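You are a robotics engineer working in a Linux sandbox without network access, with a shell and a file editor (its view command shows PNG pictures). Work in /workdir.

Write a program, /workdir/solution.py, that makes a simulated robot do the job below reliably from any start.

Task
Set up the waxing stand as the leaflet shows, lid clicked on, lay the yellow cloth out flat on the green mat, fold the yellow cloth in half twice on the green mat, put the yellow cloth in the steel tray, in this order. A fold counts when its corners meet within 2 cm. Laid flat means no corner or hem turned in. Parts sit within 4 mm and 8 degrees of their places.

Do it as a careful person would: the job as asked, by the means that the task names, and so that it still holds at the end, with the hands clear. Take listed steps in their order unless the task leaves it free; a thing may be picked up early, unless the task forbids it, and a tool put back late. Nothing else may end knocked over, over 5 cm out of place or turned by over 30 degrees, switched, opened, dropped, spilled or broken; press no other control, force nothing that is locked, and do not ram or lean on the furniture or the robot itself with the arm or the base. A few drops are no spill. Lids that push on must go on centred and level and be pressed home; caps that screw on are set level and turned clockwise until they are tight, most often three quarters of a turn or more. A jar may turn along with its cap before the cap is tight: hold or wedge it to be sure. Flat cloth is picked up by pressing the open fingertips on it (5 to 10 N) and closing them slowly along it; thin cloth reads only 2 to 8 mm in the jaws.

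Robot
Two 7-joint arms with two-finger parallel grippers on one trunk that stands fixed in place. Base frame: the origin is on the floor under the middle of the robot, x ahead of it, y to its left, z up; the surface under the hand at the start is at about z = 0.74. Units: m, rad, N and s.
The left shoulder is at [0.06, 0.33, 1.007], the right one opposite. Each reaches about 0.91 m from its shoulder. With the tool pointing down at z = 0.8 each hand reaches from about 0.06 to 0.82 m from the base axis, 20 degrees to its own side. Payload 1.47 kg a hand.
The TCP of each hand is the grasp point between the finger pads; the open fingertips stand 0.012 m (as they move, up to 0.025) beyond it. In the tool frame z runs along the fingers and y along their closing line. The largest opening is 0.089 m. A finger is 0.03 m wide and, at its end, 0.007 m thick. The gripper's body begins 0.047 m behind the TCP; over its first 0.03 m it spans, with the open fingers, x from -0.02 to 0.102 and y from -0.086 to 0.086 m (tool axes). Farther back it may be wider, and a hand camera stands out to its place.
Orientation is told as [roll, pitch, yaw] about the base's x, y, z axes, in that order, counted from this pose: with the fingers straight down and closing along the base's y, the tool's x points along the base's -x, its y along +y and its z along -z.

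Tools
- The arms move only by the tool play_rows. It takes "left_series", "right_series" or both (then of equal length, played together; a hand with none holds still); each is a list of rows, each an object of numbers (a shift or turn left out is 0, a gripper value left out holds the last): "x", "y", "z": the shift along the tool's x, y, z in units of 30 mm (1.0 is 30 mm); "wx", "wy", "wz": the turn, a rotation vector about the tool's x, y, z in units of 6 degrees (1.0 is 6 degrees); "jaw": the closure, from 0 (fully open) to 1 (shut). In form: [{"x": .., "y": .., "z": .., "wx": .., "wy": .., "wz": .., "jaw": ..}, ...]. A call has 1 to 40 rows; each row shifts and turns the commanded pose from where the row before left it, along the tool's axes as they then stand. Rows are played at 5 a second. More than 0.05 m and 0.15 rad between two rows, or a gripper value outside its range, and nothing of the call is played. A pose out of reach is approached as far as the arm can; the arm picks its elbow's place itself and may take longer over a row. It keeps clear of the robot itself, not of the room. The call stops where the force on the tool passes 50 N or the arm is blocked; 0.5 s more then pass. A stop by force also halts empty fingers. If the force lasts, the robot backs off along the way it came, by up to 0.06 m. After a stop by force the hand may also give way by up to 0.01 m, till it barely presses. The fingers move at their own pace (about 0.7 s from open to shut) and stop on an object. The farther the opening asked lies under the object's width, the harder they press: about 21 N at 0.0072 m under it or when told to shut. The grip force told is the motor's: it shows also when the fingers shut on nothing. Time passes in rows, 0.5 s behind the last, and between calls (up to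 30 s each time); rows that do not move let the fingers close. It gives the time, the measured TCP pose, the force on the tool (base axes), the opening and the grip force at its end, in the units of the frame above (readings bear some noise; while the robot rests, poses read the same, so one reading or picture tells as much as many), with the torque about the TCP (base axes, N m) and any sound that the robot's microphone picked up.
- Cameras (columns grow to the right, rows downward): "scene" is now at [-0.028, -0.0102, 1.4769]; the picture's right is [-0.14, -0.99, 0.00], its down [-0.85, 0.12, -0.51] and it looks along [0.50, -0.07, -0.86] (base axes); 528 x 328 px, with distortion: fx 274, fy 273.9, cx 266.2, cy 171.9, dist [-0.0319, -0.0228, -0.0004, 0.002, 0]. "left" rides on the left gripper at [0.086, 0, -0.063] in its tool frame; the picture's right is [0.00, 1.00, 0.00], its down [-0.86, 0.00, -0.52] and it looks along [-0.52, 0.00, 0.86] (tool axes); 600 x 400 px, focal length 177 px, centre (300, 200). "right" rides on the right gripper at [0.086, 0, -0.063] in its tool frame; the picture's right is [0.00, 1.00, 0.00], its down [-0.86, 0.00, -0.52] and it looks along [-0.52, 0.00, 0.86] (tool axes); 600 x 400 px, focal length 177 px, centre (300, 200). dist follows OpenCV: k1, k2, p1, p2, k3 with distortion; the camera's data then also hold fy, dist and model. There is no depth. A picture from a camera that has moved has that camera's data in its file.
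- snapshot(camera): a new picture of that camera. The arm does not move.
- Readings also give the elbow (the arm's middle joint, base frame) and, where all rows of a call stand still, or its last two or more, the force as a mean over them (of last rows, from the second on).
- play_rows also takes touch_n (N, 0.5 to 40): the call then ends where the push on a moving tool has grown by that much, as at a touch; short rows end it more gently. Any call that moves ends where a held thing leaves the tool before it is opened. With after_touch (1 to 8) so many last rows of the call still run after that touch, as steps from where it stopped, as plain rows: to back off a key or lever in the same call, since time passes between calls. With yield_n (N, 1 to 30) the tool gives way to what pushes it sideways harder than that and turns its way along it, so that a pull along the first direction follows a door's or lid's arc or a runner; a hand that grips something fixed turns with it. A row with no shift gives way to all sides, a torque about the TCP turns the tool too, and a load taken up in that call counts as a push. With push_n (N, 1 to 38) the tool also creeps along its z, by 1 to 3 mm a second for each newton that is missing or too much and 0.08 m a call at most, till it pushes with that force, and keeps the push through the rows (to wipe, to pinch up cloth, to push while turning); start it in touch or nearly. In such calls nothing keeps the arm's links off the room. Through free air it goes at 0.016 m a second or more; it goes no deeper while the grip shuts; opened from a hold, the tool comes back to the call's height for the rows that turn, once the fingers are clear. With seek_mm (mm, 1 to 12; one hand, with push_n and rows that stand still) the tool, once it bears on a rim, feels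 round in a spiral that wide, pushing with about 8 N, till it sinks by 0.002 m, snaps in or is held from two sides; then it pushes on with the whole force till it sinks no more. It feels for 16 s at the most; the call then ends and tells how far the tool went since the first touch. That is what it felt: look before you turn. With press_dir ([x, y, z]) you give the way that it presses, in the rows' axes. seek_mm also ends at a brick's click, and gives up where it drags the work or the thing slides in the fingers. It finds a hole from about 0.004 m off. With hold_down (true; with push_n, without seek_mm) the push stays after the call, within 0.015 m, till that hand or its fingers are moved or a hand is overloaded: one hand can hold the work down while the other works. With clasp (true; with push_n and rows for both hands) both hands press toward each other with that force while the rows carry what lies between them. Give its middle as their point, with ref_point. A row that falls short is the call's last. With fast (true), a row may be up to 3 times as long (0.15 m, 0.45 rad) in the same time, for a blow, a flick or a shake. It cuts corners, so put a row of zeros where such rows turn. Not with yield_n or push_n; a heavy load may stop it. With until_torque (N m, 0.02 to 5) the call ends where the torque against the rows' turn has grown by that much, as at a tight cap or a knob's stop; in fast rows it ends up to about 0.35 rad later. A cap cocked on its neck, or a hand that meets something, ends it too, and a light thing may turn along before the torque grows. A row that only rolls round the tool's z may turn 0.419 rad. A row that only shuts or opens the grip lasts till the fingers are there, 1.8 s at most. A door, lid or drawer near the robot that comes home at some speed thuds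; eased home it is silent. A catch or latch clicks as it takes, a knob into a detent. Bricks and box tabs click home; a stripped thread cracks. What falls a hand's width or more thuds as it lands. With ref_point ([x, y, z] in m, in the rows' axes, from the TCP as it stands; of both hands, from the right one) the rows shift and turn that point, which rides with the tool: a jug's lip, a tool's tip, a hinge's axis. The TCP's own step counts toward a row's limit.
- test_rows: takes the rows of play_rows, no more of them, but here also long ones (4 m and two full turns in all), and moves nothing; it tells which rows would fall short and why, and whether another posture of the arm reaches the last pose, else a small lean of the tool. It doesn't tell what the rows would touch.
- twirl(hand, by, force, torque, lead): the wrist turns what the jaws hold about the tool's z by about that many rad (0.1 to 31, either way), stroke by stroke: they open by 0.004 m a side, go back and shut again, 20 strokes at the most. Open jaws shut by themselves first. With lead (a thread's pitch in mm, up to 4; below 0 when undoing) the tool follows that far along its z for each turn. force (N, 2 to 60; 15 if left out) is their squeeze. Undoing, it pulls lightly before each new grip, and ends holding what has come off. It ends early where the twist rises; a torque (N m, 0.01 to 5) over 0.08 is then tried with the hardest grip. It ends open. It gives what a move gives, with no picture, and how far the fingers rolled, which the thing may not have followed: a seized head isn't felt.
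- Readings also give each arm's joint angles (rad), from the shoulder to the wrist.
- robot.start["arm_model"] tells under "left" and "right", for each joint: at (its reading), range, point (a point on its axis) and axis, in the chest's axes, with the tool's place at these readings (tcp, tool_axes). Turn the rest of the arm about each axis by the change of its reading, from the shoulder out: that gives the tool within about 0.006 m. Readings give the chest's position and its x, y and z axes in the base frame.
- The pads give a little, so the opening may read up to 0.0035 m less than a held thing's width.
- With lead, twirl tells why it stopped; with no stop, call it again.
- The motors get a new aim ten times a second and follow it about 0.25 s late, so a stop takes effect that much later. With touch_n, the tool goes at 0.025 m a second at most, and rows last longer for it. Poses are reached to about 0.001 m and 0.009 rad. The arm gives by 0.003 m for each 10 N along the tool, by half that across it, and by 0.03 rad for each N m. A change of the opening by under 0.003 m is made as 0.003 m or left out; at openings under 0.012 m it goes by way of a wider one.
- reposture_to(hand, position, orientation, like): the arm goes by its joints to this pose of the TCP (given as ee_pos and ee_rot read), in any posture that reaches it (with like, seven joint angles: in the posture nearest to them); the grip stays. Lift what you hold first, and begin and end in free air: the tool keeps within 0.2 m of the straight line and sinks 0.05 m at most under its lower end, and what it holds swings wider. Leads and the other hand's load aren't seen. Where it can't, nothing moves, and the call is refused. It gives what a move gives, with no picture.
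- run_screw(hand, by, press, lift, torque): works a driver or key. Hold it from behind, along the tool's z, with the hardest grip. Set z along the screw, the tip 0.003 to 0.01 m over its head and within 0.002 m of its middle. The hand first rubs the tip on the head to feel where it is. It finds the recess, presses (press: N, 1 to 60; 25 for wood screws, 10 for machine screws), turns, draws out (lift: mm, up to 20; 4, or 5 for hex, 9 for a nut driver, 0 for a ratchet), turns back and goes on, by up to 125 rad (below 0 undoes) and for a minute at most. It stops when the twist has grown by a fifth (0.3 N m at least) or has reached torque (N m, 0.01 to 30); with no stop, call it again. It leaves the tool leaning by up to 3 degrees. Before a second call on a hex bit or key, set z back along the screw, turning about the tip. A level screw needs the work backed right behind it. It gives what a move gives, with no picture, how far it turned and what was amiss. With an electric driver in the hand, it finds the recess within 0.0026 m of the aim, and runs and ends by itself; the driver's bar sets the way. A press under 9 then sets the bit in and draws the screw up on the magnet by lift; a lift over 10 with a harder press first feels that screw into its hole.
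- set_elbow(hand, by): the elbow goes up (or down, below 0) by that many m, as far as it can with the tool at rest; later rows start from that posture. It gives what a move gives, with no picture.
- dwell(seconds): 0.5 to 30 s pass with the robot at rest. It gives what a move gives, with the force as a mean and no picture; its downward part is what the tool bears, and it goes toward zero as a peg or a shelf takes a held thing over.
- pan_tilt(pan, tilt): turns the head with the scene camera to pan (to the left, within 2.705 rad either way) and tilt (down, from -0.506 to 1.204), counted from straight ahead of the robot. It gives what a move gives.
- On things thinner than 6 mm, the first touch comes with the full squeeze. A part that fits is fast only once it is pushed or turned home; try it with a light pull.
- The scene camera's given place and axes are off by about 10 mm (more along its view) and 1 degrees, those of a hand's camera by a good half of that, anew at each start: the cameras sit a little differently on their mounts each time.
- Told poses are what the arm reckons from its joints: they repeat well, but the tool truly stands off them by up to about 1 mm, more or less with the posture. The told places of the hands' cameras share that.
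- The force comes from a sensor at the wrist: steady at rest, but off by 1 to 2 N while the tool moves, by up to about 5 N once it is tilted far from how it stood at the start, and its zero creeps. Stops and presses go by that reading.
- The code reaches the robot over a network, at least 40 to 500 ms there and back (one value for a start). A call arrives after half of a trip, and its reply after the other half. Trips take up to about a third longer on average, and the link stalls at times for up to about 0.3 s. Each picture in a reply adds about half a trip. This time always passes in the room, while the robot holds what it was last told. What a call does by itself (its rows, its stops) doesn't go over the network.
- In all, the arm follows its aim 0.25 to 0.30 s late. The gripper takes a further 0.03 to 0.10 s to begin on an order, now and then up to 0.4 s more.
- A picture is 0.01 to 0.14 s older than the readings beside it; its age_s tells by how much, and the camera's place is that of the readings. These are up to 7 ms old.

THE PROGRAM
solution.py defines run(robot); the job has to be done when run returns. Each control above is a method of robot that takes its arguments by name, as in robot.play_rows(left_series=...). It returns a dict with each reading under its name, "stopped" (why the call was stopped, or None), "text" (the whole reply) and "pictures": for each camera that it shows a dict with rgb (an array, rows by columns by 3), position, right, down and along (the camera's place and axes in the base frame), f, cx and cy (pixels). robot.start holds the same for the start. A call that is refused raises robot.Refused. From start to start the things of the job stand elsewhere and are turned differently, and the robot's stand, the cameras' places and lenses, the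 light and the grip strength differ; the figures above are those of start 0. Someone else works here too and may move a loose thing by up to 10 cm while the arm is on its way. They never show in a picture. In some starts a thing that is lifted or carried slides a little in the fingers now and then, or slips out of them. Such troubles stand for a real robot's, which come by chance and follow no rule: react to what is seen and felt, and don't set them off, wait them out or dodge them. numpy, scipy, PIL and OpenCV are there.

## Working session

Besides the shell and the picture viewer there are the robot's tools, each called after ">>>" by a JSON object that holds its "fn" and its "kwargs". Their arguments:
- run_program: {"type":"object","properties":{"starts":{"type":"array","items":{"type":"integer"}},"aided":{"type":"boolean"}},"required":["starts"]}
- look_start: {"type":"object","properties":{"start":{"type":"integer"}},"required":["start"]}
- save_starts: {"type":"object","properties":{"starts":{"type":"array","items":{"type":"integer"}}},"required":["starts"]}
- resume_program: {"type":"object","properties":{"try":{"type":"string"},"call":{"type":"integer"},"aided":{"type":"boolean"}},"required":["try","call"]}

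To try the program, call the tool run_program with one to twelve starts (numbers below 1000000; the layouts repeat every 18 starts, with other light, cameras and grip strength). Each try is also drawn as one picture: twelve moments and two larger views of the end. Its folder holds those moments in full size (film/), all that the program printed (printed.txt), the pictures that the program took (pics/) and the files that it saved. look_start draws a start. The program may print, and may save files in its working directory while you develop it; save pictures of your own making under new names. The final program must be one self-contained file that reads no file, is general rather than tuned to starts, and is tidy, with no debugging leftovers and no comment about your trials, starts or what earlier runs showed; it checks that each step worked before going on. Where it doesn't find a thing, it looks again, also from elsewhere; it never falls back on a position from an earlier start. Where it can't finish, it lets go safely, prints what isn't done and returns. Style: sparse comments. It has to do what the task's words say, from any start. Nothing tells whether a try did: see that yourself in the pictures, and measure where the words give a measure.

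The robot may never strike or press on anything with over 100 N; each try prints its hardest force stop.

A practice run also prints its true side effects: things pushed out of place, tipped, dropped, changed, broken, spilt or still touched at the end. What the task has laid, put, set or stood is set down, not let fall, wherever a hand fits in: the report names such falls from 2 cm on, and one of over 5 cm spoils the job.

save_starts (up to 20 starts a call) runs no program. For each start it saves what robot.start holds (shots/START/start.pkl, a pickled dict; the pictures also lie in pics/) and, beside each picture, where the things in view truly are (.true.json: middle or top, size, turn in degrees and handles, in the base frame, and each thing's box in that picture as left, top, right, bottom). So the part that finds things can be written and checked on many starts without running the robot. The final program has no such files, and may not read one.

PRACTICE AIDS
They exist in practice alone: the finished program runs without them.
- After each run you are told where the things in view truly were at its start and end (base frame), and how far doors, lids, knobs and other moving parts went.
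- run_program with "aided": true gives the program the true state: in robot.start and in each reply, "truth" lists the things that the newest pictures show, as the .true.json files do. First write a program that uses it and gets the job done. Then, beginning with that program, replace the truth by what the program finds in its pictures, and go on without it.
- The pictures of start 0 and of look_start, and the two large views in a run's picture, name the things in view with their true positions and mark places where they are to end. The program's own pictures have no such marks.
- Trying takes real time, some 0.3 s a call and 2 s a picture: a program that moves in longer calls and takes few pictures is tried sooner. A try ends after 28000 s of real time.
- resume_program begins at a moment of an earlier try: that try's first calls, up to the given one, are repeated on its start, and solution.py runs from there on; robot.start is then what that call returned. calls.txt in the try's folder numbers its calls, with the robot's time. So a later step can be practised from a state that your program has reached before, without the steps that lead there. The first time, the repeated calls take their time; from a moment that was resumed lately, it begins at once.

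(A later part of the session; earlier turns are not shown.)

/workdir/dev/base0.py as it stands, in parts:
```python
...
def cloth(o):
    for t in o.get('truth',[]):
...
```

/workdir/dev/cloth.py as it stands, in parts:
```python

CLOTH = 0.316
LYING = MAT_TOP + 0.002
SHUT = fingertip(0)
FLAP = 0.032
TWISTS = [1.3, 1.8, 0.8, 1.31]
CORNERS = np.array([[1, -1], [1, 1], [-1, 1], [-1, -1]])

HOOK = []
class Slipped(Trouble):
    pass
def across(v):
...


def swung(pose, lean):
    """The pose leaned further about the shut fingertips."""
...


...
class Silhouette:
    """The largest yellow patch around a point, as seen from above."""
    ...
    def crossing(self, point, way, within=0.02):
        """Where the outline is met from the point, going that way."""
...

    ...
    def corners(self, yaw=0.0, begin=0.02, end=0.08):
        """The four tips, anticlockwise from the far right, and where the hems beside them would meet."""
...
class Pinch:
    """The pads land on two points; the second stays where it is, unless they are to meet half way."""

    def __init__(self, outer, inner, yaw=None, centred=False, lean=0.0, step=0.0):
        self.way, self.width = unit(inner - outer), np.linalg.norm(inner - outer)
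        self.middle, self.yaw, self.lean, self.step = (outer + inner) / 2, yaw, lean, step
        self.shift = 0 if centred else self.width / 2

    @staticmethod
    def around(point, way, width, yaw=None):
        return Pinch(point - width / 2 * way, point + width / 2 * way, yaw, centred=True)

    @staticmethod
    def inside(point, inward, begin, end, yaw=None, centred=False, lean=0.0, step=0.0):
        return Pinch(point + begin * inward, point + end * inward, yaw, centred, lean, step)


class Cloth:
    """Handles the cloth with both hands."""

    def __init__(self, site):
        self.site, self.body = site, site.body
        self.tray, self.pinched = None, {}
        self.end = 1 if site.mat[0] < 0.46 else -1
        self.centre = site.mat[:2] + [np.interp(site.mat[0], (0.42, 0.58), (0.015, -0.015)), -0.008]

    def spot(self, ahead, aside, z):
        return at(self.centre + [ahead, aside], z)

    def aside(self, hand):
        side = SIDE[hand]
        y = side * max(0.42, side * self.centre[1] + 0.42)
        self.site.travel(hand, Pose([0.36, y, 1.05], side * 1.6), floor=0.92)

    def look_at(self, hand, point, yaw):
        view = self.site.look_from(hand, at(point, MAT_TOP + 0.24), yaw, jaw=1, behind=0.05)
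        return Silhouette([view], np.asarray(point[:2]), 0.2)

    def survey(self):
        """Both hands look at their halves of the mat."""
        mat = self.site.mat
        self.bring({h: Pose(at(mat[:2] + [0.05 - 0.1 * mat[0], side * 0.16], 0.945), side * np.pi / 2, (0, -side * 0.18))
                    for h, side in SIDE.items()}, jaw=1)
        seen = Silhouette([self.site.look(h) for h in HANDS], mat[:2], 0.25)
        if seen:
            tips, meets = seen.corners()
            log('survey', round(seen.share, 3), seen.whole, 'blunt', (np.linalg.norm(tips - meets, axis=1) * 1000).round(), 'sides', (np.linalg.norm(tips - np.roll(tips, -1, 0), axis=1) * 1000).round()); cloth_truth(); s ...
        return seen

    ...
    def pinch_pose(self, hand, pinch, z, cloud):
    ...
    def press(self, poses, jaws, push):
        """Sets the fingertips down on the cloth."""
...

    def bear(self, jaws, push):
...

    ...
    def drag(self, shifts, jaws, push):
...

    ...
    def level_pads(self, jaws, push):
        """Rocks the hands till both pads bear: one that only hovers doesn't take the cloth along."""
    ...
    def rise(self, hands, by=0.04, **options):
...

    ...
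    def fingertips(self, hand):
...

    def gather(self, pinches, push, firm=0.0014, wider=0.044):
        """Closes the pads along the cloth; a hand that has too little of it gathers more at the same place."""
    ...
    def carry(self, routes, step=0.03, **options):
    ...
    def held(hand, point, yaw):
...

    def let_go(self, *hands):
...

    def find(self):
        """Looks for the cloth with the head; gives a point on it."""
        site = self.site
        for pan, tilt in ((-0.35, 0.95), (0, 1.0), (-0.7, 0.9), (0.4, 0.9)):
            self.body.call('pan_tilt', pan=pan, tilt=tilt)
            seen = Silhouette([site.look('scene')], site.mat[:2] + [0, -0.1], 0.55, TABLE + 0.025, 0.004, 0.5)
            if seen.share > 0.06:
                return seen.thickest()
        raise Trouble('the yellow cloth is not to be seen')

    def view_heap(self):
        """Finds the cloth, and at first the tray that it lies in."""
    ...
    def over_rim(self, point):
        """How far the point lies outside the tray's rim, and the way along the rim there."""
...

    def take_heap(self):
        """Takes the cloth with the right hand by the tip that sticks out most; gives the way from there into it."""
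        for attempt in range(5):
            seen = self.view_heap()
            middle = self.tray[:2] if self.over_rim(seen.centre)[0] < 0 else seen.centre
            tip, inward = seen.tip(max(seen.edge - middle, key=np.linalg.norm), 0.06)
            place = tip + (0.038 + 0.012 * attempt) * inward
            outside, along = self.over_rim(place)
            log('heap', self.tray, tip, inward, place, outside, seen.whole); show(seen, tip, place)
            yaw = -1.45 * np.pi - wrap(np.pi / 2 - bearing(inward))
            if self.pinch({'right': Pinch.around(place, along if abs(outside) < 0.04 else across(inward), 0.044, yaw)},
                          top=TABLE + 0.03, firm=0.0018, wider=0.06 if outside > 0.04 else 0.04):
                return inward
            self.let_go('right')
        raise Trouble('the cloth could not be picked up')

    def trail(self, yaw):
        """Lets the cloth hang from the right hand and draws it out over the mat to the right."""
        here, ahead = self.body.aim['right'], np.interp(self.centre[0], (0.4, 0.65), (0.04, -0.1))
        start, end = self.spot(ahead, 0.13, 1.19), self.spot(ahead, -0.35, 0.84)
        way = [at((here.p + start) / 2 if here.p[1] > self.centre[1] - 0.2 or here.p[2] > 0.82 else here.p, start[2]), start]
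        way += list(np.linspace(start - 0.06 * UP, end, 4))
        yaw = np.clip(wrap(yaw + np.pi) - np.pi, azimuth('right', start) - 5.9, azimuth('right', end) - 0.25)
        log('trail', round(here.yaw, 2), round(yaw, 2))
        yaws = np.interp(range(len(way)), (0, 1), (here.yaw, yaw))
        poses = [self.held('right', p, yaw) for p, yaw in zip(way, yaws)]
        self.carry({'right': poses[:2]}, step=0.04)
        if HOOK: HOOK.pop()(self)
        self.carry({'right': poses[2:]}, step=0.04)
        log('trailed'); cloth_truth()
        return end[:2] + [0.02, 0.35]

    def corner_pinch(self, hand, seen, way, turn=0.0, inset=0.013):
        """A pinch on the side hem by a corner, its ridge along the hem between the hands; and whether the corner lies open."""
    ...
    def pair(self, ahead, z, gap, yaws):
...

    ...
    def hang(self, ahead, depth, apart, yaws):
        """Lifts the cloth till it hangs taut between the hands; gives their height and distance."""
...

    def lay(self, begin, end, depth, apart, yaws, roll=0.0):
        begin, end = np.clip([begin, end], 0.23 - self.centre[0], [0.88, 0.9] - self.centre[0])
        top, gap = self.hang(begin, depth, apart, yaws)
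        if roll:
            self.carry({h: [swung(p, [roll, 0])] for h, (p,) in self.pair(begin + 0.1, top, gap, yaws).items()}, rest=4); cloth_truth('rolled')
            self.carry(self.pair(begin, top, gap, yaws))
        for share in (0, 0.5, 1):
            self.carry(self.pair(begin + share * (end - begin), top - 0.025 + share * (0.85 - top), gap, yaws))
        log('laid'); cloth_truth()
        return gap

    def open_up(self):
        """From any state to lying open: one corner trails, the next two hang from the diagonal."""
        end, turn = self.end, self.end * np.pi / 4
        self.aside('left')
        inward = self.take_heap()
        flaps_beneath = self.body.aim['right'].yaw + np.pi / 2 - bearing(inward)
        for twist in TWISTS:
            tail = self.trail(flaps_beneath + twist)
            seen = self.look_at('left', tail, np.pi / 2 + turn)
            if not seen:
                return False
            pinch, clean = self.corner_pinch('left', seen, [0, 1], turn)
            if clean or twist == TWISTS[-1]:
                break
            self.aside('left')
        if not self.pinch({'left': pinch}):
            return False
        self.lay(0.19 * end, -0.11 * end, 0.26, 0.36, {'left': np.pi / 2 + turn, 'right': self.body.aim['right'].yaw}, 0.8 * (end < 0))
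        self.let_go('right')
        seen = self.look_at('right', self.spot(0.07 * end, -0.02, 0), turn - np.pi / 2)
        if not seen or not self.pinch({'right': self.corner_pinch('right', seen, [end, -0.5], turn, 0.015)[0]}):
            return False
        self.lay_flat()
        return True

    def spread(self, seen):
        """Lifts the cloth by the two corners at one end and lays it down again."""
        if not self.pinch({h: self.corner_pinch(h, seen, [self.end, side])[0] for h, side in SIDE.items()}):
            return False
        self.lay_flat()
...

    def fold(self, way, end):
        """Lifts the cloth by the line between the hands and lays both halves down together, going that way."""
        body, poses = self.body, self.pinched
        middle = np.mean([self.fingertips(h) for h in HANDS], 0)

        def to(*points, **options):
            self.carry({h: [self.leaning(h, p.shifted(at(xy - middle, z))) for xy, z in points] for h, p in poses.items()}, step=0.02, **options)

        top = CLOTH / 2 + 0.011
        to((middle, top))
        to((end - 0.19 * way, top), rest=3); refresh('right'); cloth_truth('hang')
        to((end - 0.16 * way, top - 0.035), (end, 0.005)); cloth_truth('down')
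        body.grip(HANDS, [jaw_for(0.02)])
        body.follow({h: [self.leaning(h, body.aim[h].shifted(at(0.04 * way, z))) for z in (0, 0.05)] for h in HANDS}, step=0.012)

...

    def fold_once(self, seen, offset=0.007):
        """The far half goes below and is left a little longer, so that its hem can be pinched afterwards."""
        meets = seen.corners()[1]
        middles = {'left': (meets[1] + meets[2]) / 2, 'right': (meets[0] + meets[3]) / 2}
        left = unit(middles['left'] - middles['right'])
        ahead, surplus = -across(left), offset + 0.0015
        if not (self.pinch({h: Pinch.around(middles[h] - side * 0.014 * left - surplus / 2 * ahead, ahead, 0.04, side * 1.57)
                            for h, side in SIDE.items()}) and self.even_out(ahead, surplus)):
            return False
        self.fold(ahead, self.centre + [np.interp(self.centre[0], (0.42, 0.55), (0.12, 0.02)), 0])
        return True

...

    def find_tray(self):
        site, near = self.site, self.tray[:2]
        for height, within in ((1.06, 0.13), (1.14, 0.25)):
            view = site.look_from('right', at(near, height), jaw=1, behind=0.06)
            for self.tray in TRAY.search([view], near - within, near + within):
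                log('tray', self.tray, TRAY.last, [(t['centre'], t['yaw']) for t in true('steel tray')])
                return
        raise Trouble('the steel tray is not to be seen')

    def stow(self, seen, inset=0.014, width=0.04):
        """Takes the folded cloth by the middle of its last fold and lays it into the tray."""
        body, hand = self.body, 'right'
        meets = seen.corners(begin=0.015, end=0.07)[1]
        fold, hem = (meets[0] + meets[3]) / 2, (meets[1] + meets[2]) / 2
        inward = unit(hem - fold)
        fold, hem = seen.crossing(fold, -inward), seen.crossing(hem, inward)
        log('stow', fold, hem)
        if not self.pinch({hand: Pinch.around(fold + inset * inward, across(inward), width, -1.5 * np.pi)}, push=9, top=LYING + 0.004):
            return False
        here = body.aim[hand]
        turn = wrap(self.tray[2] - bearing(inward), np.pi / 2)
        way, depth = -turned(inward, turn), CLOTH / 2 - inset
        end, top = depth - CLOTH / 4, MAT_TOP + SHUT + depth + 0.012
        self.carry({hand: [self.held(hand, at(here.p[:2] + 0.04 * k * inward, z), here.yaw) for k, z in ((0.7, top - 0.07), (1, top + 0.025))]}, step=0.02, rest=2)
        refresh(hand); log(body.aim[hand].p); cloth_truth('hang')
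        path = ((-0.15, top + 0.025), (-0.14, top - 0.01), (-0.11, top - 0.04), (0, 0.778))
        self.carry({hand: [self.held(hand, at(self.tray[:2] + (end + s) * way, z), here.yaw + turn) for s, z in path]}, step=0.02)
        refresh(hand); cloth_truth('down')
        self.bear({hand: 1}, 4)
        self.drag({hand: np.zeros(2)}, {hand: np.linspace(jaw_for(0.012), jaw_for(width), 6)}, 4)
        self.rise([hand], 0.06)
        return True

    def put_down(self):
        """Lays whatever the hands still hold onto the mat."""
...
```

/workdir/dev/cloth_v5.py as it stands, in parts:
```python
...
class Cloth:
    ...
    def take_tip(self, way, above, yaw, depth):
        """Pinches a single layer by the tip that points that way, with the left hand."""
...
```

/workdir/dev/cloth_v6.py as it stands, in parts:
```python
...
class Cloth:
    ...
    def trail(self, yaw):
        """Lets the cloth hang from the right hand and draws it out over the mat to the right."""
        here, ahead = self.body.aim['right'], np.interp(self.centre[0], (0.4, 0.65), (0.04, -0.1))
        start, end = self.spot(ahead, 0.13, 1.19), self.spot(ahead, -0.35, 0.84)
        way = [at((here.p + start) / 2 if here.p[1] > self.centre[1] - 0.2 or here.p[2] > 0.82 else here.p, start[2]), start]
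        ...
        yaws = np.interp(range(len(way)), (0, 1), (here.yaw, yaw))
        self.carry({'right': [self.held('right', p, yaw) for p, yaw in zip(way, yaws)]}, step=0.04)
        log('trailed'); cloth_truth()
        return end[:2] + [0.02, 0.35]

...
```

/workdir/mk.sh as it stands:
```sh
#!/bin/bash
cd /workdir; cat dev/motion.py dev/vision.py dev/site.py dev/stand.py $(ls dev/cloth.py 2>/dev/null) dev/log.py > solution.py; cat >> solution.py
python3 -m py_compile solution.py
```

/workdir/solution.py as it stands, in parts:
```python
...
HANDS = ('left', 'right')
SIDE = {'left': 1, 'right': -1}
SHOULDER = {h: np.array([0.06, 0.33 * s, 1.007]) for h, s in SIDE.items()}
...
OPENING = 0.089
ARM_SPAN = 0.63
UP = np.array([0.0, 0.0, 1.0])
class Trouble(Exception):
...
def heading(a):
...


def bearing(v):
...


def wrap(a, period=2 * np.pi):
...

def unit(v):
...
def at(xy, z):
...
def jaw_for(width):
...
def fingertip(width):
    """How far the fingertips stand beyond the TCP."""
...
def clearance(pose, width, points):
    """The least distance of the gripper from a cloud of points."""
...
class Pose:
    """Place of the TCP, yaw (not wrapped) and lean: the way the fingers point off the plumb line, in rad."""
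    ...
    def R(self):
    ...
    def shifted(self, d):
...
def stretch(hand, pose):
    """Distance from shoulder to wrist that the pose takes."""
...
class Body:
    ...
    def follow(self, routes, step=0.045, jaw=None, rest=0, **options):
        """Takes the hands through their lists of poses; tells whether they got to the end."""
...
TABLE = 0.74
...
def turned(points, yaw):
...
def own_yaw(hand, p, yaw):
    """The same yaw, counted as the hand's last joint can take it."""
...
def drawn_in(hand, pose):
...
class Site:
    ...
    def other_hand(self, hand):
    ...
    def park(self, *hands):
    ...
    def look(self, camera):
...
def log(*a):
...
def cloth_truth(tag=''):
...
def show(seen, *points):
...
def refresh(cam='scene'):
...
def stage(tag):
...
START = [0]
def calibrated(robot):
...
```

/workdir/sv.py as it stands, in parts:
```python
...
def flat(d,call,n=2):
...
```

View /workdir/v/a.png

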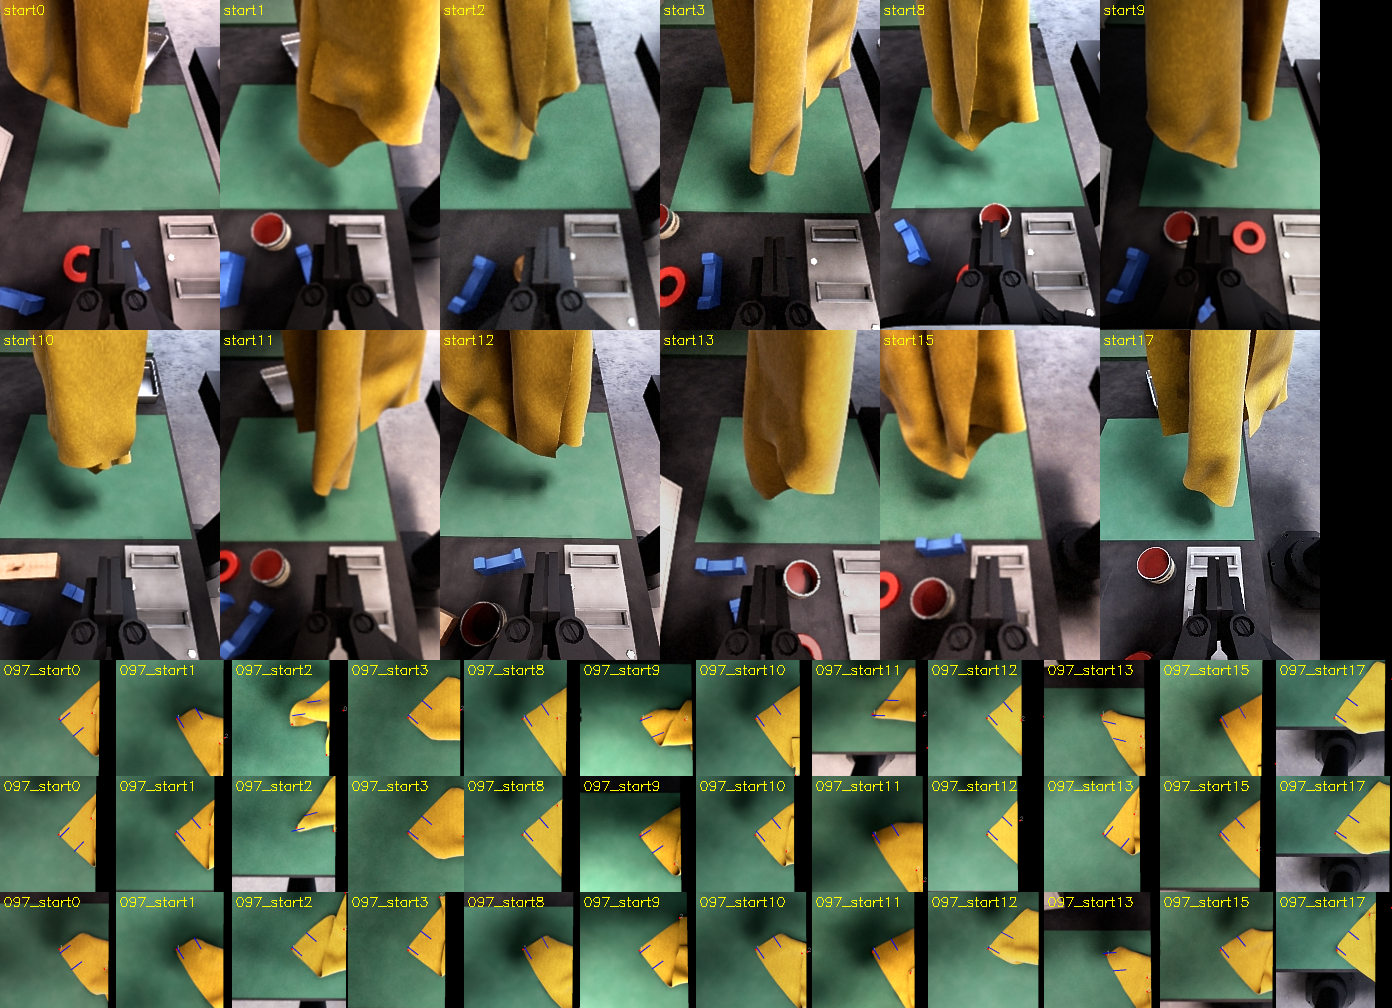

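```bash
cd /workdir && python3 - <<'E'
s=open('dev/cloth.py').read()
s=s.replace("HOOK = []\n","")
s=s.replace("""        poses = [self.held('right', p, yaw) for p, yaw in zip(way, yaws)]
        self.carry({'right': poses[:2]}, step=0.04)
        if HOOK: HOOK.pop()(self)
        self.carry({'right': poses[2:]}, step=0.04)
""","""        self.carry({'right': [self.held('right', p, yaw) for p, yaw in zip(way, yaws)]}, step=0.04)
""")
s=s.replace("TWISTS = [1.3, 1.8, 0.8, 1.31]","TWISTS = (-1.75, 0.8, -2.3, 1.4, -1.5)")
s=s.replace("CLOTH = 0.316\n","CLOTH = 0.314\n")
a=s.index("    def take_heap(self):"); b=s.index("    def trail(self, yaw):")
s=s[:a]+'''    def take_tip(self, favoured=(0, 0)):
        """Takes the cloth with the right hand by the tip that sticks out most; gives the way from there into it."""
        def merit(tip):
            reach = np.linalg.norm(tip - SHOULDER['right'][:2])
            return np.linalg.norm(tip - middle) + tip @ favoured - 3 * max(0, reach - 0.74, 0.3 - reach)

        for attempt in range(5):
            seen = self.view_heap()
            middle = self.tray[:2] if self.over_rim(seen.centre)[0] < 0 else seen.centre
            tip, inward = max((seen.tip(heading(a), 0.06) for a in np.arange(0, 6.2, np.pi / 12)), key=lambda t: merit(t[0]))
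            place = tip + (0.038 + 0.01 * attempt) * inward
            outside, along = self.over_rim(place)
            if abs(outside) > 0.04:
                place, along = place + 0.005 * inward, turned(inward, np.pi / 4)
            log('heap', self.tray, tip, inward, place, outside, seen.whole); show(seen, tip, place)
            yaw = -1.45 * np.pi - wrap(np.pi / 2 - bearing(inward))
            if self.pinch({'right': Pinch.around(place, along, 0.044, yaw)}, top=TABLE + 0.03, firm=0.0018):
                return inward
            self.let_go('right')
        raise Trouble('the cloth could not be picked up')

'''+s[b:]
a=s.index("    def lay(self, begin"); b=s.index("    def fold(self, way, end):")
s=s[:a]+'''    def lay(self, begin, end, depth, apart, yaws, roll=0.0):
        begin, end = np.clip([begin, end], 0.23 - self.centre[0], [0.88, 0.9] - self.centre[0])
        top, gap = self.hang(begin, depth, apart, yaws)
        if roll:
            rolled = self.pair(begin + 0.12 * roll, top, gap, yaws)
            self.carry({h: [drawn_in(h, swung(p, [roll, 0]))] for h, (p,) in rolled.items()}, rest=4); cloth_truth('rolled')
            self.carry(self.pair(begin, top, gap, yaws))
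        for share in (0, 0.5, 1):
            self.carry(self.pair(begin + share * (end - begin), top - 0.025 + share * (0.85 - top), gap, yaws))
        log('laid'); cloth_truth()
        return gap

    def open_up(self, regrip):
        """From any state to lying open: one corner trails, the next two hang from the diagonal."""
        end, turn = self.end, self.end * np.pi / 4
        self.aside('left')
        inward = self.take_tip()
        if regrip:
            self.trail(self.body.aim['right'].yaw)
            self.let_go('right')
            inward = self.take_tip((0, 1))
        face_up = self.body.aim['right'].yaw + np.pi / 2 - bearing(inward)
        for twist in TWISTS:
            tail = self.trail(face_up + twist)
            seen = self.look_at('left', tail, np.pi / 2 + turn)
            if not seen:
                return False
            pinch, clean = self.corner_pinch('left', seen, [0, 1], turn)
            if clean or twist == TWISTS[-1]:
                break
            self.aside('left')
        if not self.pinch({'left': pinch}):
            return False
        self.lay(0.19 * end, -0.11 * end, 0.26, 0.36, {'left': np.pi / 2 + turn, 'right': self.body.aim['right'].yaw}, -ROLL[0] * end)
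        self.let_go('right')
        seen = self.look_at('right', self.spot(0.07 * end, -0.02, 0), turn - np.pi / 2)
        if not seen or not self.pinch({'right': self.corner_pinch('right', seen, [end, -0.5], turn, 0.015)[0]}):
            return False
        self.lay_flat()
        return True

    def lay_flat(self):
        """Lays the cloth down from two neighbouring corners and smooths out the pinches."""
        end, yaws = self.end, {h: side * np.pi / 2 for h, side in SIDE.items()}
        stop = end * (CLOTH / 2 - FLAP - 0.034)
        gap = self.lay(-0.2 * end, stop - 0.04 * end, CLOTH - FLAP, CLOTH - 0.022, yaws)
        upright = {h: Pose(self.spot(stop, side * gap / 2, 0.772), yaws[h]) for h, side in SIDE.items()}
        lean = next(a for a in np.arange(0.65, -0.01, -0.05) if a < 0.01 or all(stretch(h, swung(p, [a * end, 0])) < ARM_SPAN for h, p in upright.items()))
        for back, above in ((0, 0.034), (0.008, 0.005)):
            self.carry({h: [swung(p, [lean * end, 0]).shifted([-back * end, 0, above])] for h, p in upright.items()}, step=0.01)
        log('lean', round(lean, 2)); refresh('left'); cloth_truth('landed')
        self.carry({h: [p.shifted([-0.008 * end, 0, 0])] for h, p in upright.items()})
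        jaws = self.unpinch(HANDS, np.array([end, 0]))
        self.drag({h: np.array([0.012 * end, side * 0.003]) for h, side in SIDE.items()}, {h: [jaws] * 4 for h in HANDS}, 8)
        self.rise(HANDS)

    def unpinch(self, hands, outward=np.zeros(2), push=8, width=0.068):
        """Opens the pads along the cloth, so that they draw the ridge flat; only the outward one moves, if there is one."""
        self.bear({h: 1 for h in hands}, push); cloth_truth('down')
        for begin, opening in ((0, 0.02), (0.02, width)):
            jaws = np.linspace(jaw_for(max(begin, 0.012)), jaw_for(opening), 5 if opening < 0.03 else 9)
            self.drag({h: outward * (opening - begin) / 2 for h in hands}, {h: jaws for h in hands}, push)
            if not begin:
                self.level_pads({h: jaws[-1] for h in hands}, push)
        cloth_truth('opened')
        return jaws[-1]

    def iron(self, point, outward, by, push=8, width=0.044):
        """Draws out a ridge behind the hem at that point, between the pads of one hand."""
        pinch, cloud = Pinch.inside(point, -outward, 0.01, 0.01 + width), self.site.cloud()
        hand = min(HANDS, key=lambda h: abs(np.linalg.norm(point - SHOULDER[h][:2]) - 0.48))
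        pose = self.pinch_pose(hand, pinch, LYING + 0.004, cloud)
        if clearance(pose.shifted(0.04 * UP), OPENING, self.site.other_hand(hand)) < 0.03:
            self.aside(HANDS[hand == 'left'])
        self.press({hand: pose}, {hand: jaw_for(width)}, push)
        self.level_pads({hand: jaw_for(width)}, push)
        self.drag({hand: outward * by / 2}, {hand: np.linspace(jaw_for(width), jaw_for(width + by), 7)[1:]}, push)
        self.rise([hand])

    def smooth(self, seen):
        """Draws out the hem that was held wherever the cloth falls short of its length."""
        tried = np.zeros(5)
        for _ in range(5):
            a, b = seen.corners()[1][[0, 1] if self.end > 0 else [2, 3]]
            outward = -across(unit(b - a))
            points = [seen.crossing(p, outward, 0.01) for p in np.linspace(a + 0.05 * (b - a), b + 0.05 * (a - b), 5)]
            short = np.array([CLOTH - (p - seen.crossing(p, -outward, 0.01)) @ outward for p in points])
            due = short * [1, 0.7, 0.7, 0.7, 1] - 0.008 * tried
            worst = due.argmax()
            log('short', (short * 1000).round(), worst)
            if due[worst] < 0.008:
                break
            self.iron(points[worst], outward, np.clip(short[worst] + 0.01, 0.016, 0.036))
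            tried[worst] += 1
            seen = self.survey(); stage('iron')
        return seen

    def surplus(self, hand, way, outward):
        """By how much the hem is longer from the pinch on that way than the other way."""
        view, point, lengths = self.site.look(hand), self.fingertips(hand), []
        for sign in (1, -1):
            seen = Silhouette([view], point + sign * 0.115 * way - 0.02 * outward, 0.08)
            lengths.append(np.linalg.norm(seen.tip(outward + sign * way)[0] - point) if seen else np.nan)
        log('  lengths', hand, (np.array(lengths) * 1000).round()); cloth_truth()
        return lengths[0] - lengths[1]

    def parted_evenly(self, way):
        """Whether the pinches have the cloth by its middle; if not, they are undone."""
        outward = unit(self.fingertips('left') - self.fingertips('right'))
        if not any(abs(self.surplus(h, way, side * outward)) > 0.017 for h, side in SIDE.items()):
            return True
        self.body.follow({h: [self.pinched[h].shifted(0.003 * UP)] for h in HANDS}, step=0.01)
        self.unpinch(HANDS)
        self.rise(HANDS)
        return False

'''+s[b:]
a=s.index("    def fold_once(self"); b=s.index("    def find_tray(self):")
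s=s[:a]+'''    def fold_once(self, seen, width=0.045):
        """Takes the side hems by their middles; what the cloth lacks in length is mostly in the hem that was held."""
        meets, middles = seen.corners()[1], {}
        for hand, (far, near) in (('left', meets[[1, 2]]), ('right', meets[[0, 3]])):
            middles[hand] = (far + near) / 2 + 0.3 * self.end * (CLOTH * unit(far - near) - (far - near))
        left = unit(middles['left'] - middles['right'])
        ahead = -across(left)
        pinches = {h: Pinch.around(seen.crossing(middles[h], side * left) - side * 0.014 * left, ahead, width, side * np.pi / 2)
                   for h, side in SIDE.items()}
        if not (self.pinch(pinches) and self.parted_evenly(ahead)):
            return False
        self.fold(ahead, self.centre + [np.interp(self.centre[0], (0.42, 0.55), (0.12, 0.02)), 0])
        return True

    def fold_again(self, seen, lean=0.4, inset=0.013, width=0.045):
        meets = seen.corners(begin=0.015, end=0.07)[1]
        hem, fold = (meets[2] + meets[3]) / 2, (meets[0] + meets[1]) / 2
        left = unit(meets[1] + meets[2] - meets[0] - meets[3])
        ahead = -across(left)
        hem, fold = seen.crossing(hem, -ahead), seen.crossing(fold, ahead)
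        near, far = HANDS if fold[1] < 0 and fold[0] > 0.6 or fold[1] < -0.15 else HANDS[::-1]
        log('fold 2', hem, fold, near)
        pinches = {h: Pinch.around(p, left, width, SIDE[h] * np.pi) for h, p in ((near, hem + inset * ahead), (far, fold - inset * ahead))}
        edge = Pose(at(hem + (inset + 0.015 * np.cos(lean)) * ahead, LYING + 0.015 * np.sin(lean)), own_yaw(near, hem, bearing(ahead)), lean * ahead)
        poses = {near: edge.shifted(-(fingertip(width) + 0.004) * edge.R[:, 2]), far: self.pinch_pose(far, pinches[far], LYING + 0.006, self.site.cloud())}
        self.press(poses, {h: jaw_for(width) for h in HANDS}, 8)
        if not (self.gather(pinches, 8) and self.parted_evenly(left)):
            return False
        self.fold(-left, (hem + fold) / 2 - 0.08 * left)
        return True

'''+s[b:]
s=s.replace("def stow(self, seen, inset=0.014, width=0.04):","def stow(self, seen, inset=0.014, width=0.045):")
s=s.replace("""        self.bear({hand: 1}, 4)
        self.drag({hand: np.zeros(2)}, {hand: np.linspace(jaw_for(0.012), jaw_for(width), 6)}, 4)
""","""        self.unpinch([hand], push=5, width=0.055)
""")
a=s.index("    @staticmethod\n    def outline(")
s=s[:a]+'''    @staticmethod
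    def outline(seen, **options):
        """The sides' lengths, from the far one anticlockwise, and how blunt each tip is."""
        tips, meets = seen.corners(**options)
        return np.linalg.norm(meets - np.roll(meets, -1, 0), axis=1), np.linalg.norm(tips - meets, axis=1)

    def is_flat(self, seen):
        sides, blunt = self.outline(seen)
        return seen.share > 0.955 and blunt.max() < 0.013 and sides.min() > 0.296

    def is_folded(self, seen, width):
        """Halves that miss each other make the outline larger, by half of what they miss by."""
        sides = self.outline(seen, begin=0.015, end=0.07)[0]
        log('sides', (sides * 1000).round())
        return np.all(np.abs(sides - [width, CLOTH / 2] * 2) < 0.02)

    def attempt(self, step, *args):
        try:
            if step(*args):
                return True
            log('STAGE missed', step.__name__)
        except Slipped as e:
            log('STAGE slipped', step.__name__, e)
        self.put_down()
        return False

    def lay_out(self, seen):
        """Opens the cloth up till it lies flat."""
        for _ in range(ROUNDS[0]):
            if seen and seen.share > 0.88:
                seen = self.smooth(seen)
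                if self.is_flat(seen):
                    return seen
            self.attempt(self.open_up, seen is not None and seen.share < 0.7)
            seen = self.survey(); stage('open_up')
        raise Trouble('the cloth could not be laid flat')

    def fold_twice(self, seen):
        """Gives the outline that is left, and whether it is that of the cloth folded twice."""
        for step, before, after in ((self.fold_once, 0.88, CLOTH), (self.fold_again, 0.44, CLOTH / 2)):
            for _ in range(3):
                done = self.attempt(step, seen)
                seen = self.survey(); stage('fold1' if after == CLOTH else 'fold2')
                if done or seen.share < before:
                    break
            if not (seen and self.is_folded(seen, after)):
                return seen, False
        return seen, True
ROUNDS = [4]
ROLL = [0.8]
'''
open('dev/cloth.py','w').write(s)
E
cat > dev/run_cloth.py <<'E'
@guarded
def run(robot):
    b,site,c=calibrated(robot)
    k=[0,1,2,3,8,9,10,11,12,13,15,17].index(START[0])
    ROUNDS[0]=2
    ROLL[0]=0.8*(k%2); log('STAGE roll',ROLL[0])
    seen=c.lay_out(None)
    seen,ok=c.fold_twice(seen)
    if ok:
        c.aside('left'); c.find_tray()
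        c.attempt(c.stow,seen); c.look_at('right',c.tray,-3); stage('tray')
E
./mk.sh < dev/run_cloth.py; python3 -m pyflakes solution.py 2>&1 | head; sed -n '/def view_heap/,/def over_rim/p' dev/cloth.py; cat mk.sh; ls *.py
```

```text
python3.13: No module named pyflakes
    def view_heap(self):
        """Finds the cloth, and at first the tray that it lies in."""
        site, point = self.site, self.find()
        for attempt in range(4):
            view = site.look_from('right', at(point, 1.08 + 0.03 * attempt), jaw=1, behind=0.06)
            for place in TRAY.search([view], point - 0.12, point + 0.12) if self.tray is None else []:
                self.tray = place
            seen = Silhouette([view], point, 0.27, TABLE + 0.015, least=0.45)
            if seen and seen.whole and self.tray is not None:
                break
            point = seen.centre if seen else self.find()
        if not seen:
            raise Trouble('the yellow cloth is not to be seen')
        return seen

    def over_rim(self, point):
#!/bin/bash
cd /workdir; cat dev/motion.py dev/vision.py dev/site.py dev/stand.py $(ls dev/cloth.py 2>/dev/null) dev/log.py > solution.py; cat >> solution.py
python3 -m py_compile solution.py
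at.py
crop.py
flap.py
kite.py
m1.py
m2.py
m3.py
mont.py
pinchstat.py
pk.py
pp.py
ps2.py
solution.py
sr.py
sv.py
tv.py
```

```bash
cd /workdir && python3 - <<'E'
s=open('dev/cloth.py').read()
a=s.index("        for _ in range(ROUNDS[0]):"); b=s.index("    def fold_twice")
s=s[:a]+'''        while True:
            if seen and seen.share > 0.88:
                seen = self.smooth(seen)
                if self.is_flat(seen):
                    return seen
            if not self.rounds:
                raise Trouble('the cloth could not be laid flat')
            self.rounds -= 1
            self.attempt(self.open_up, seen is not None and seen.share < 0.7)
            seen = self.survey(); stage('open_up')

'''+s[b:]
s=s.replace("ROUNDS = [4]\n","")
s=s.replace("        self.tray, self.pinched = None, {}\n","        self.tray, self.whereabouts, self.pinched, self.rounds = None, None, {}, 7\n")
s=s.replace("        if seen:\n            tips, meets = seen.corners()\n","        if seen:\n            self.whereabouts = seen.centre\n            tips, meets = seen.corners()\n")
s=s.replace("site, point = self.site, self.find()\n","site, point = self.site, self.find() if self.whereabouts is None else self.whereabouts\n")
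s=s.replace("        site = self.site\n        for pan, tilt in ((-0.35","        site = self.site\n        site.park(*HANDS)\n        for pan, tilt in ((-0.35")
s=s.replace("        log('trailed'); cloth_truth()\n","        log('trailed'); cloth_truth()\n        self.whereabouts = end[:2] + [0, 0.18]\n")
open('dev/cloth.py','w').write(s)
E
sed -i 's/ROUNDS\[0\]=2/c.rounds=2/' dev/run_cloth.py; ./mk.sh < dev/run_cloth.py; cat > undef.py <<'E'
import ast,builtins,sys
t=ast.parse(open(sys.argv[1]).read())
defined=set(dir(builtins))
for n in ast.walk(t):
    if isinstance(n,(ast.FunctionDef,ast.ClassDef)): defined.add(n.name)
    if isinstance(n,ast.Name) and isinstance(n.ctx,ast.Store): defined.add(n.id)
    if isinstance(n,ast.arg): defined.add(n.arg)
    if isinstance(n,(ast.Import,ast.ImportFrom)): defined|={(a.asname or a.name).split('.')[0] for a in n.names}
    if isinstance(n,ast.ExceptHandler) and n.name: defined.add(n.name)
print('undefined',{n.id for n in ast.walk(t) if isinstance(n,ast.Name) and n.id not in defined})
attrs={n.attr for n in ast.walk(t) if isinstance(n,ast.Attribute)}; names={n.id for n in ast.walk(t) if isinstance(n,ast.Name) and isinstance(n.ctx,ast.Load)}
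print('unused',[n.name for n in ast.walk(t) if isinstance(n,ast.FunctionDef) and n.name not in attrs|names and not n.name.startswith('__')])
stored={n.attr for n in ast.walk(t) if isinstance(n,ast.Attribute) and isinstance(n.ctx,ast.Store)}
print('self attrs',{n.attr for n in ast.walk(t) if isinstance(n,ast.Attribute) and isinstance(n.value,ast.Name) and n.value.id in('self','site','body') and n.attr not in stored|defined})
E
python3 undef.py solution.py
```

```text
undefined set()
unused ['variant', 'verbose', 'on_level', 'set_up']
self attrs set()
```

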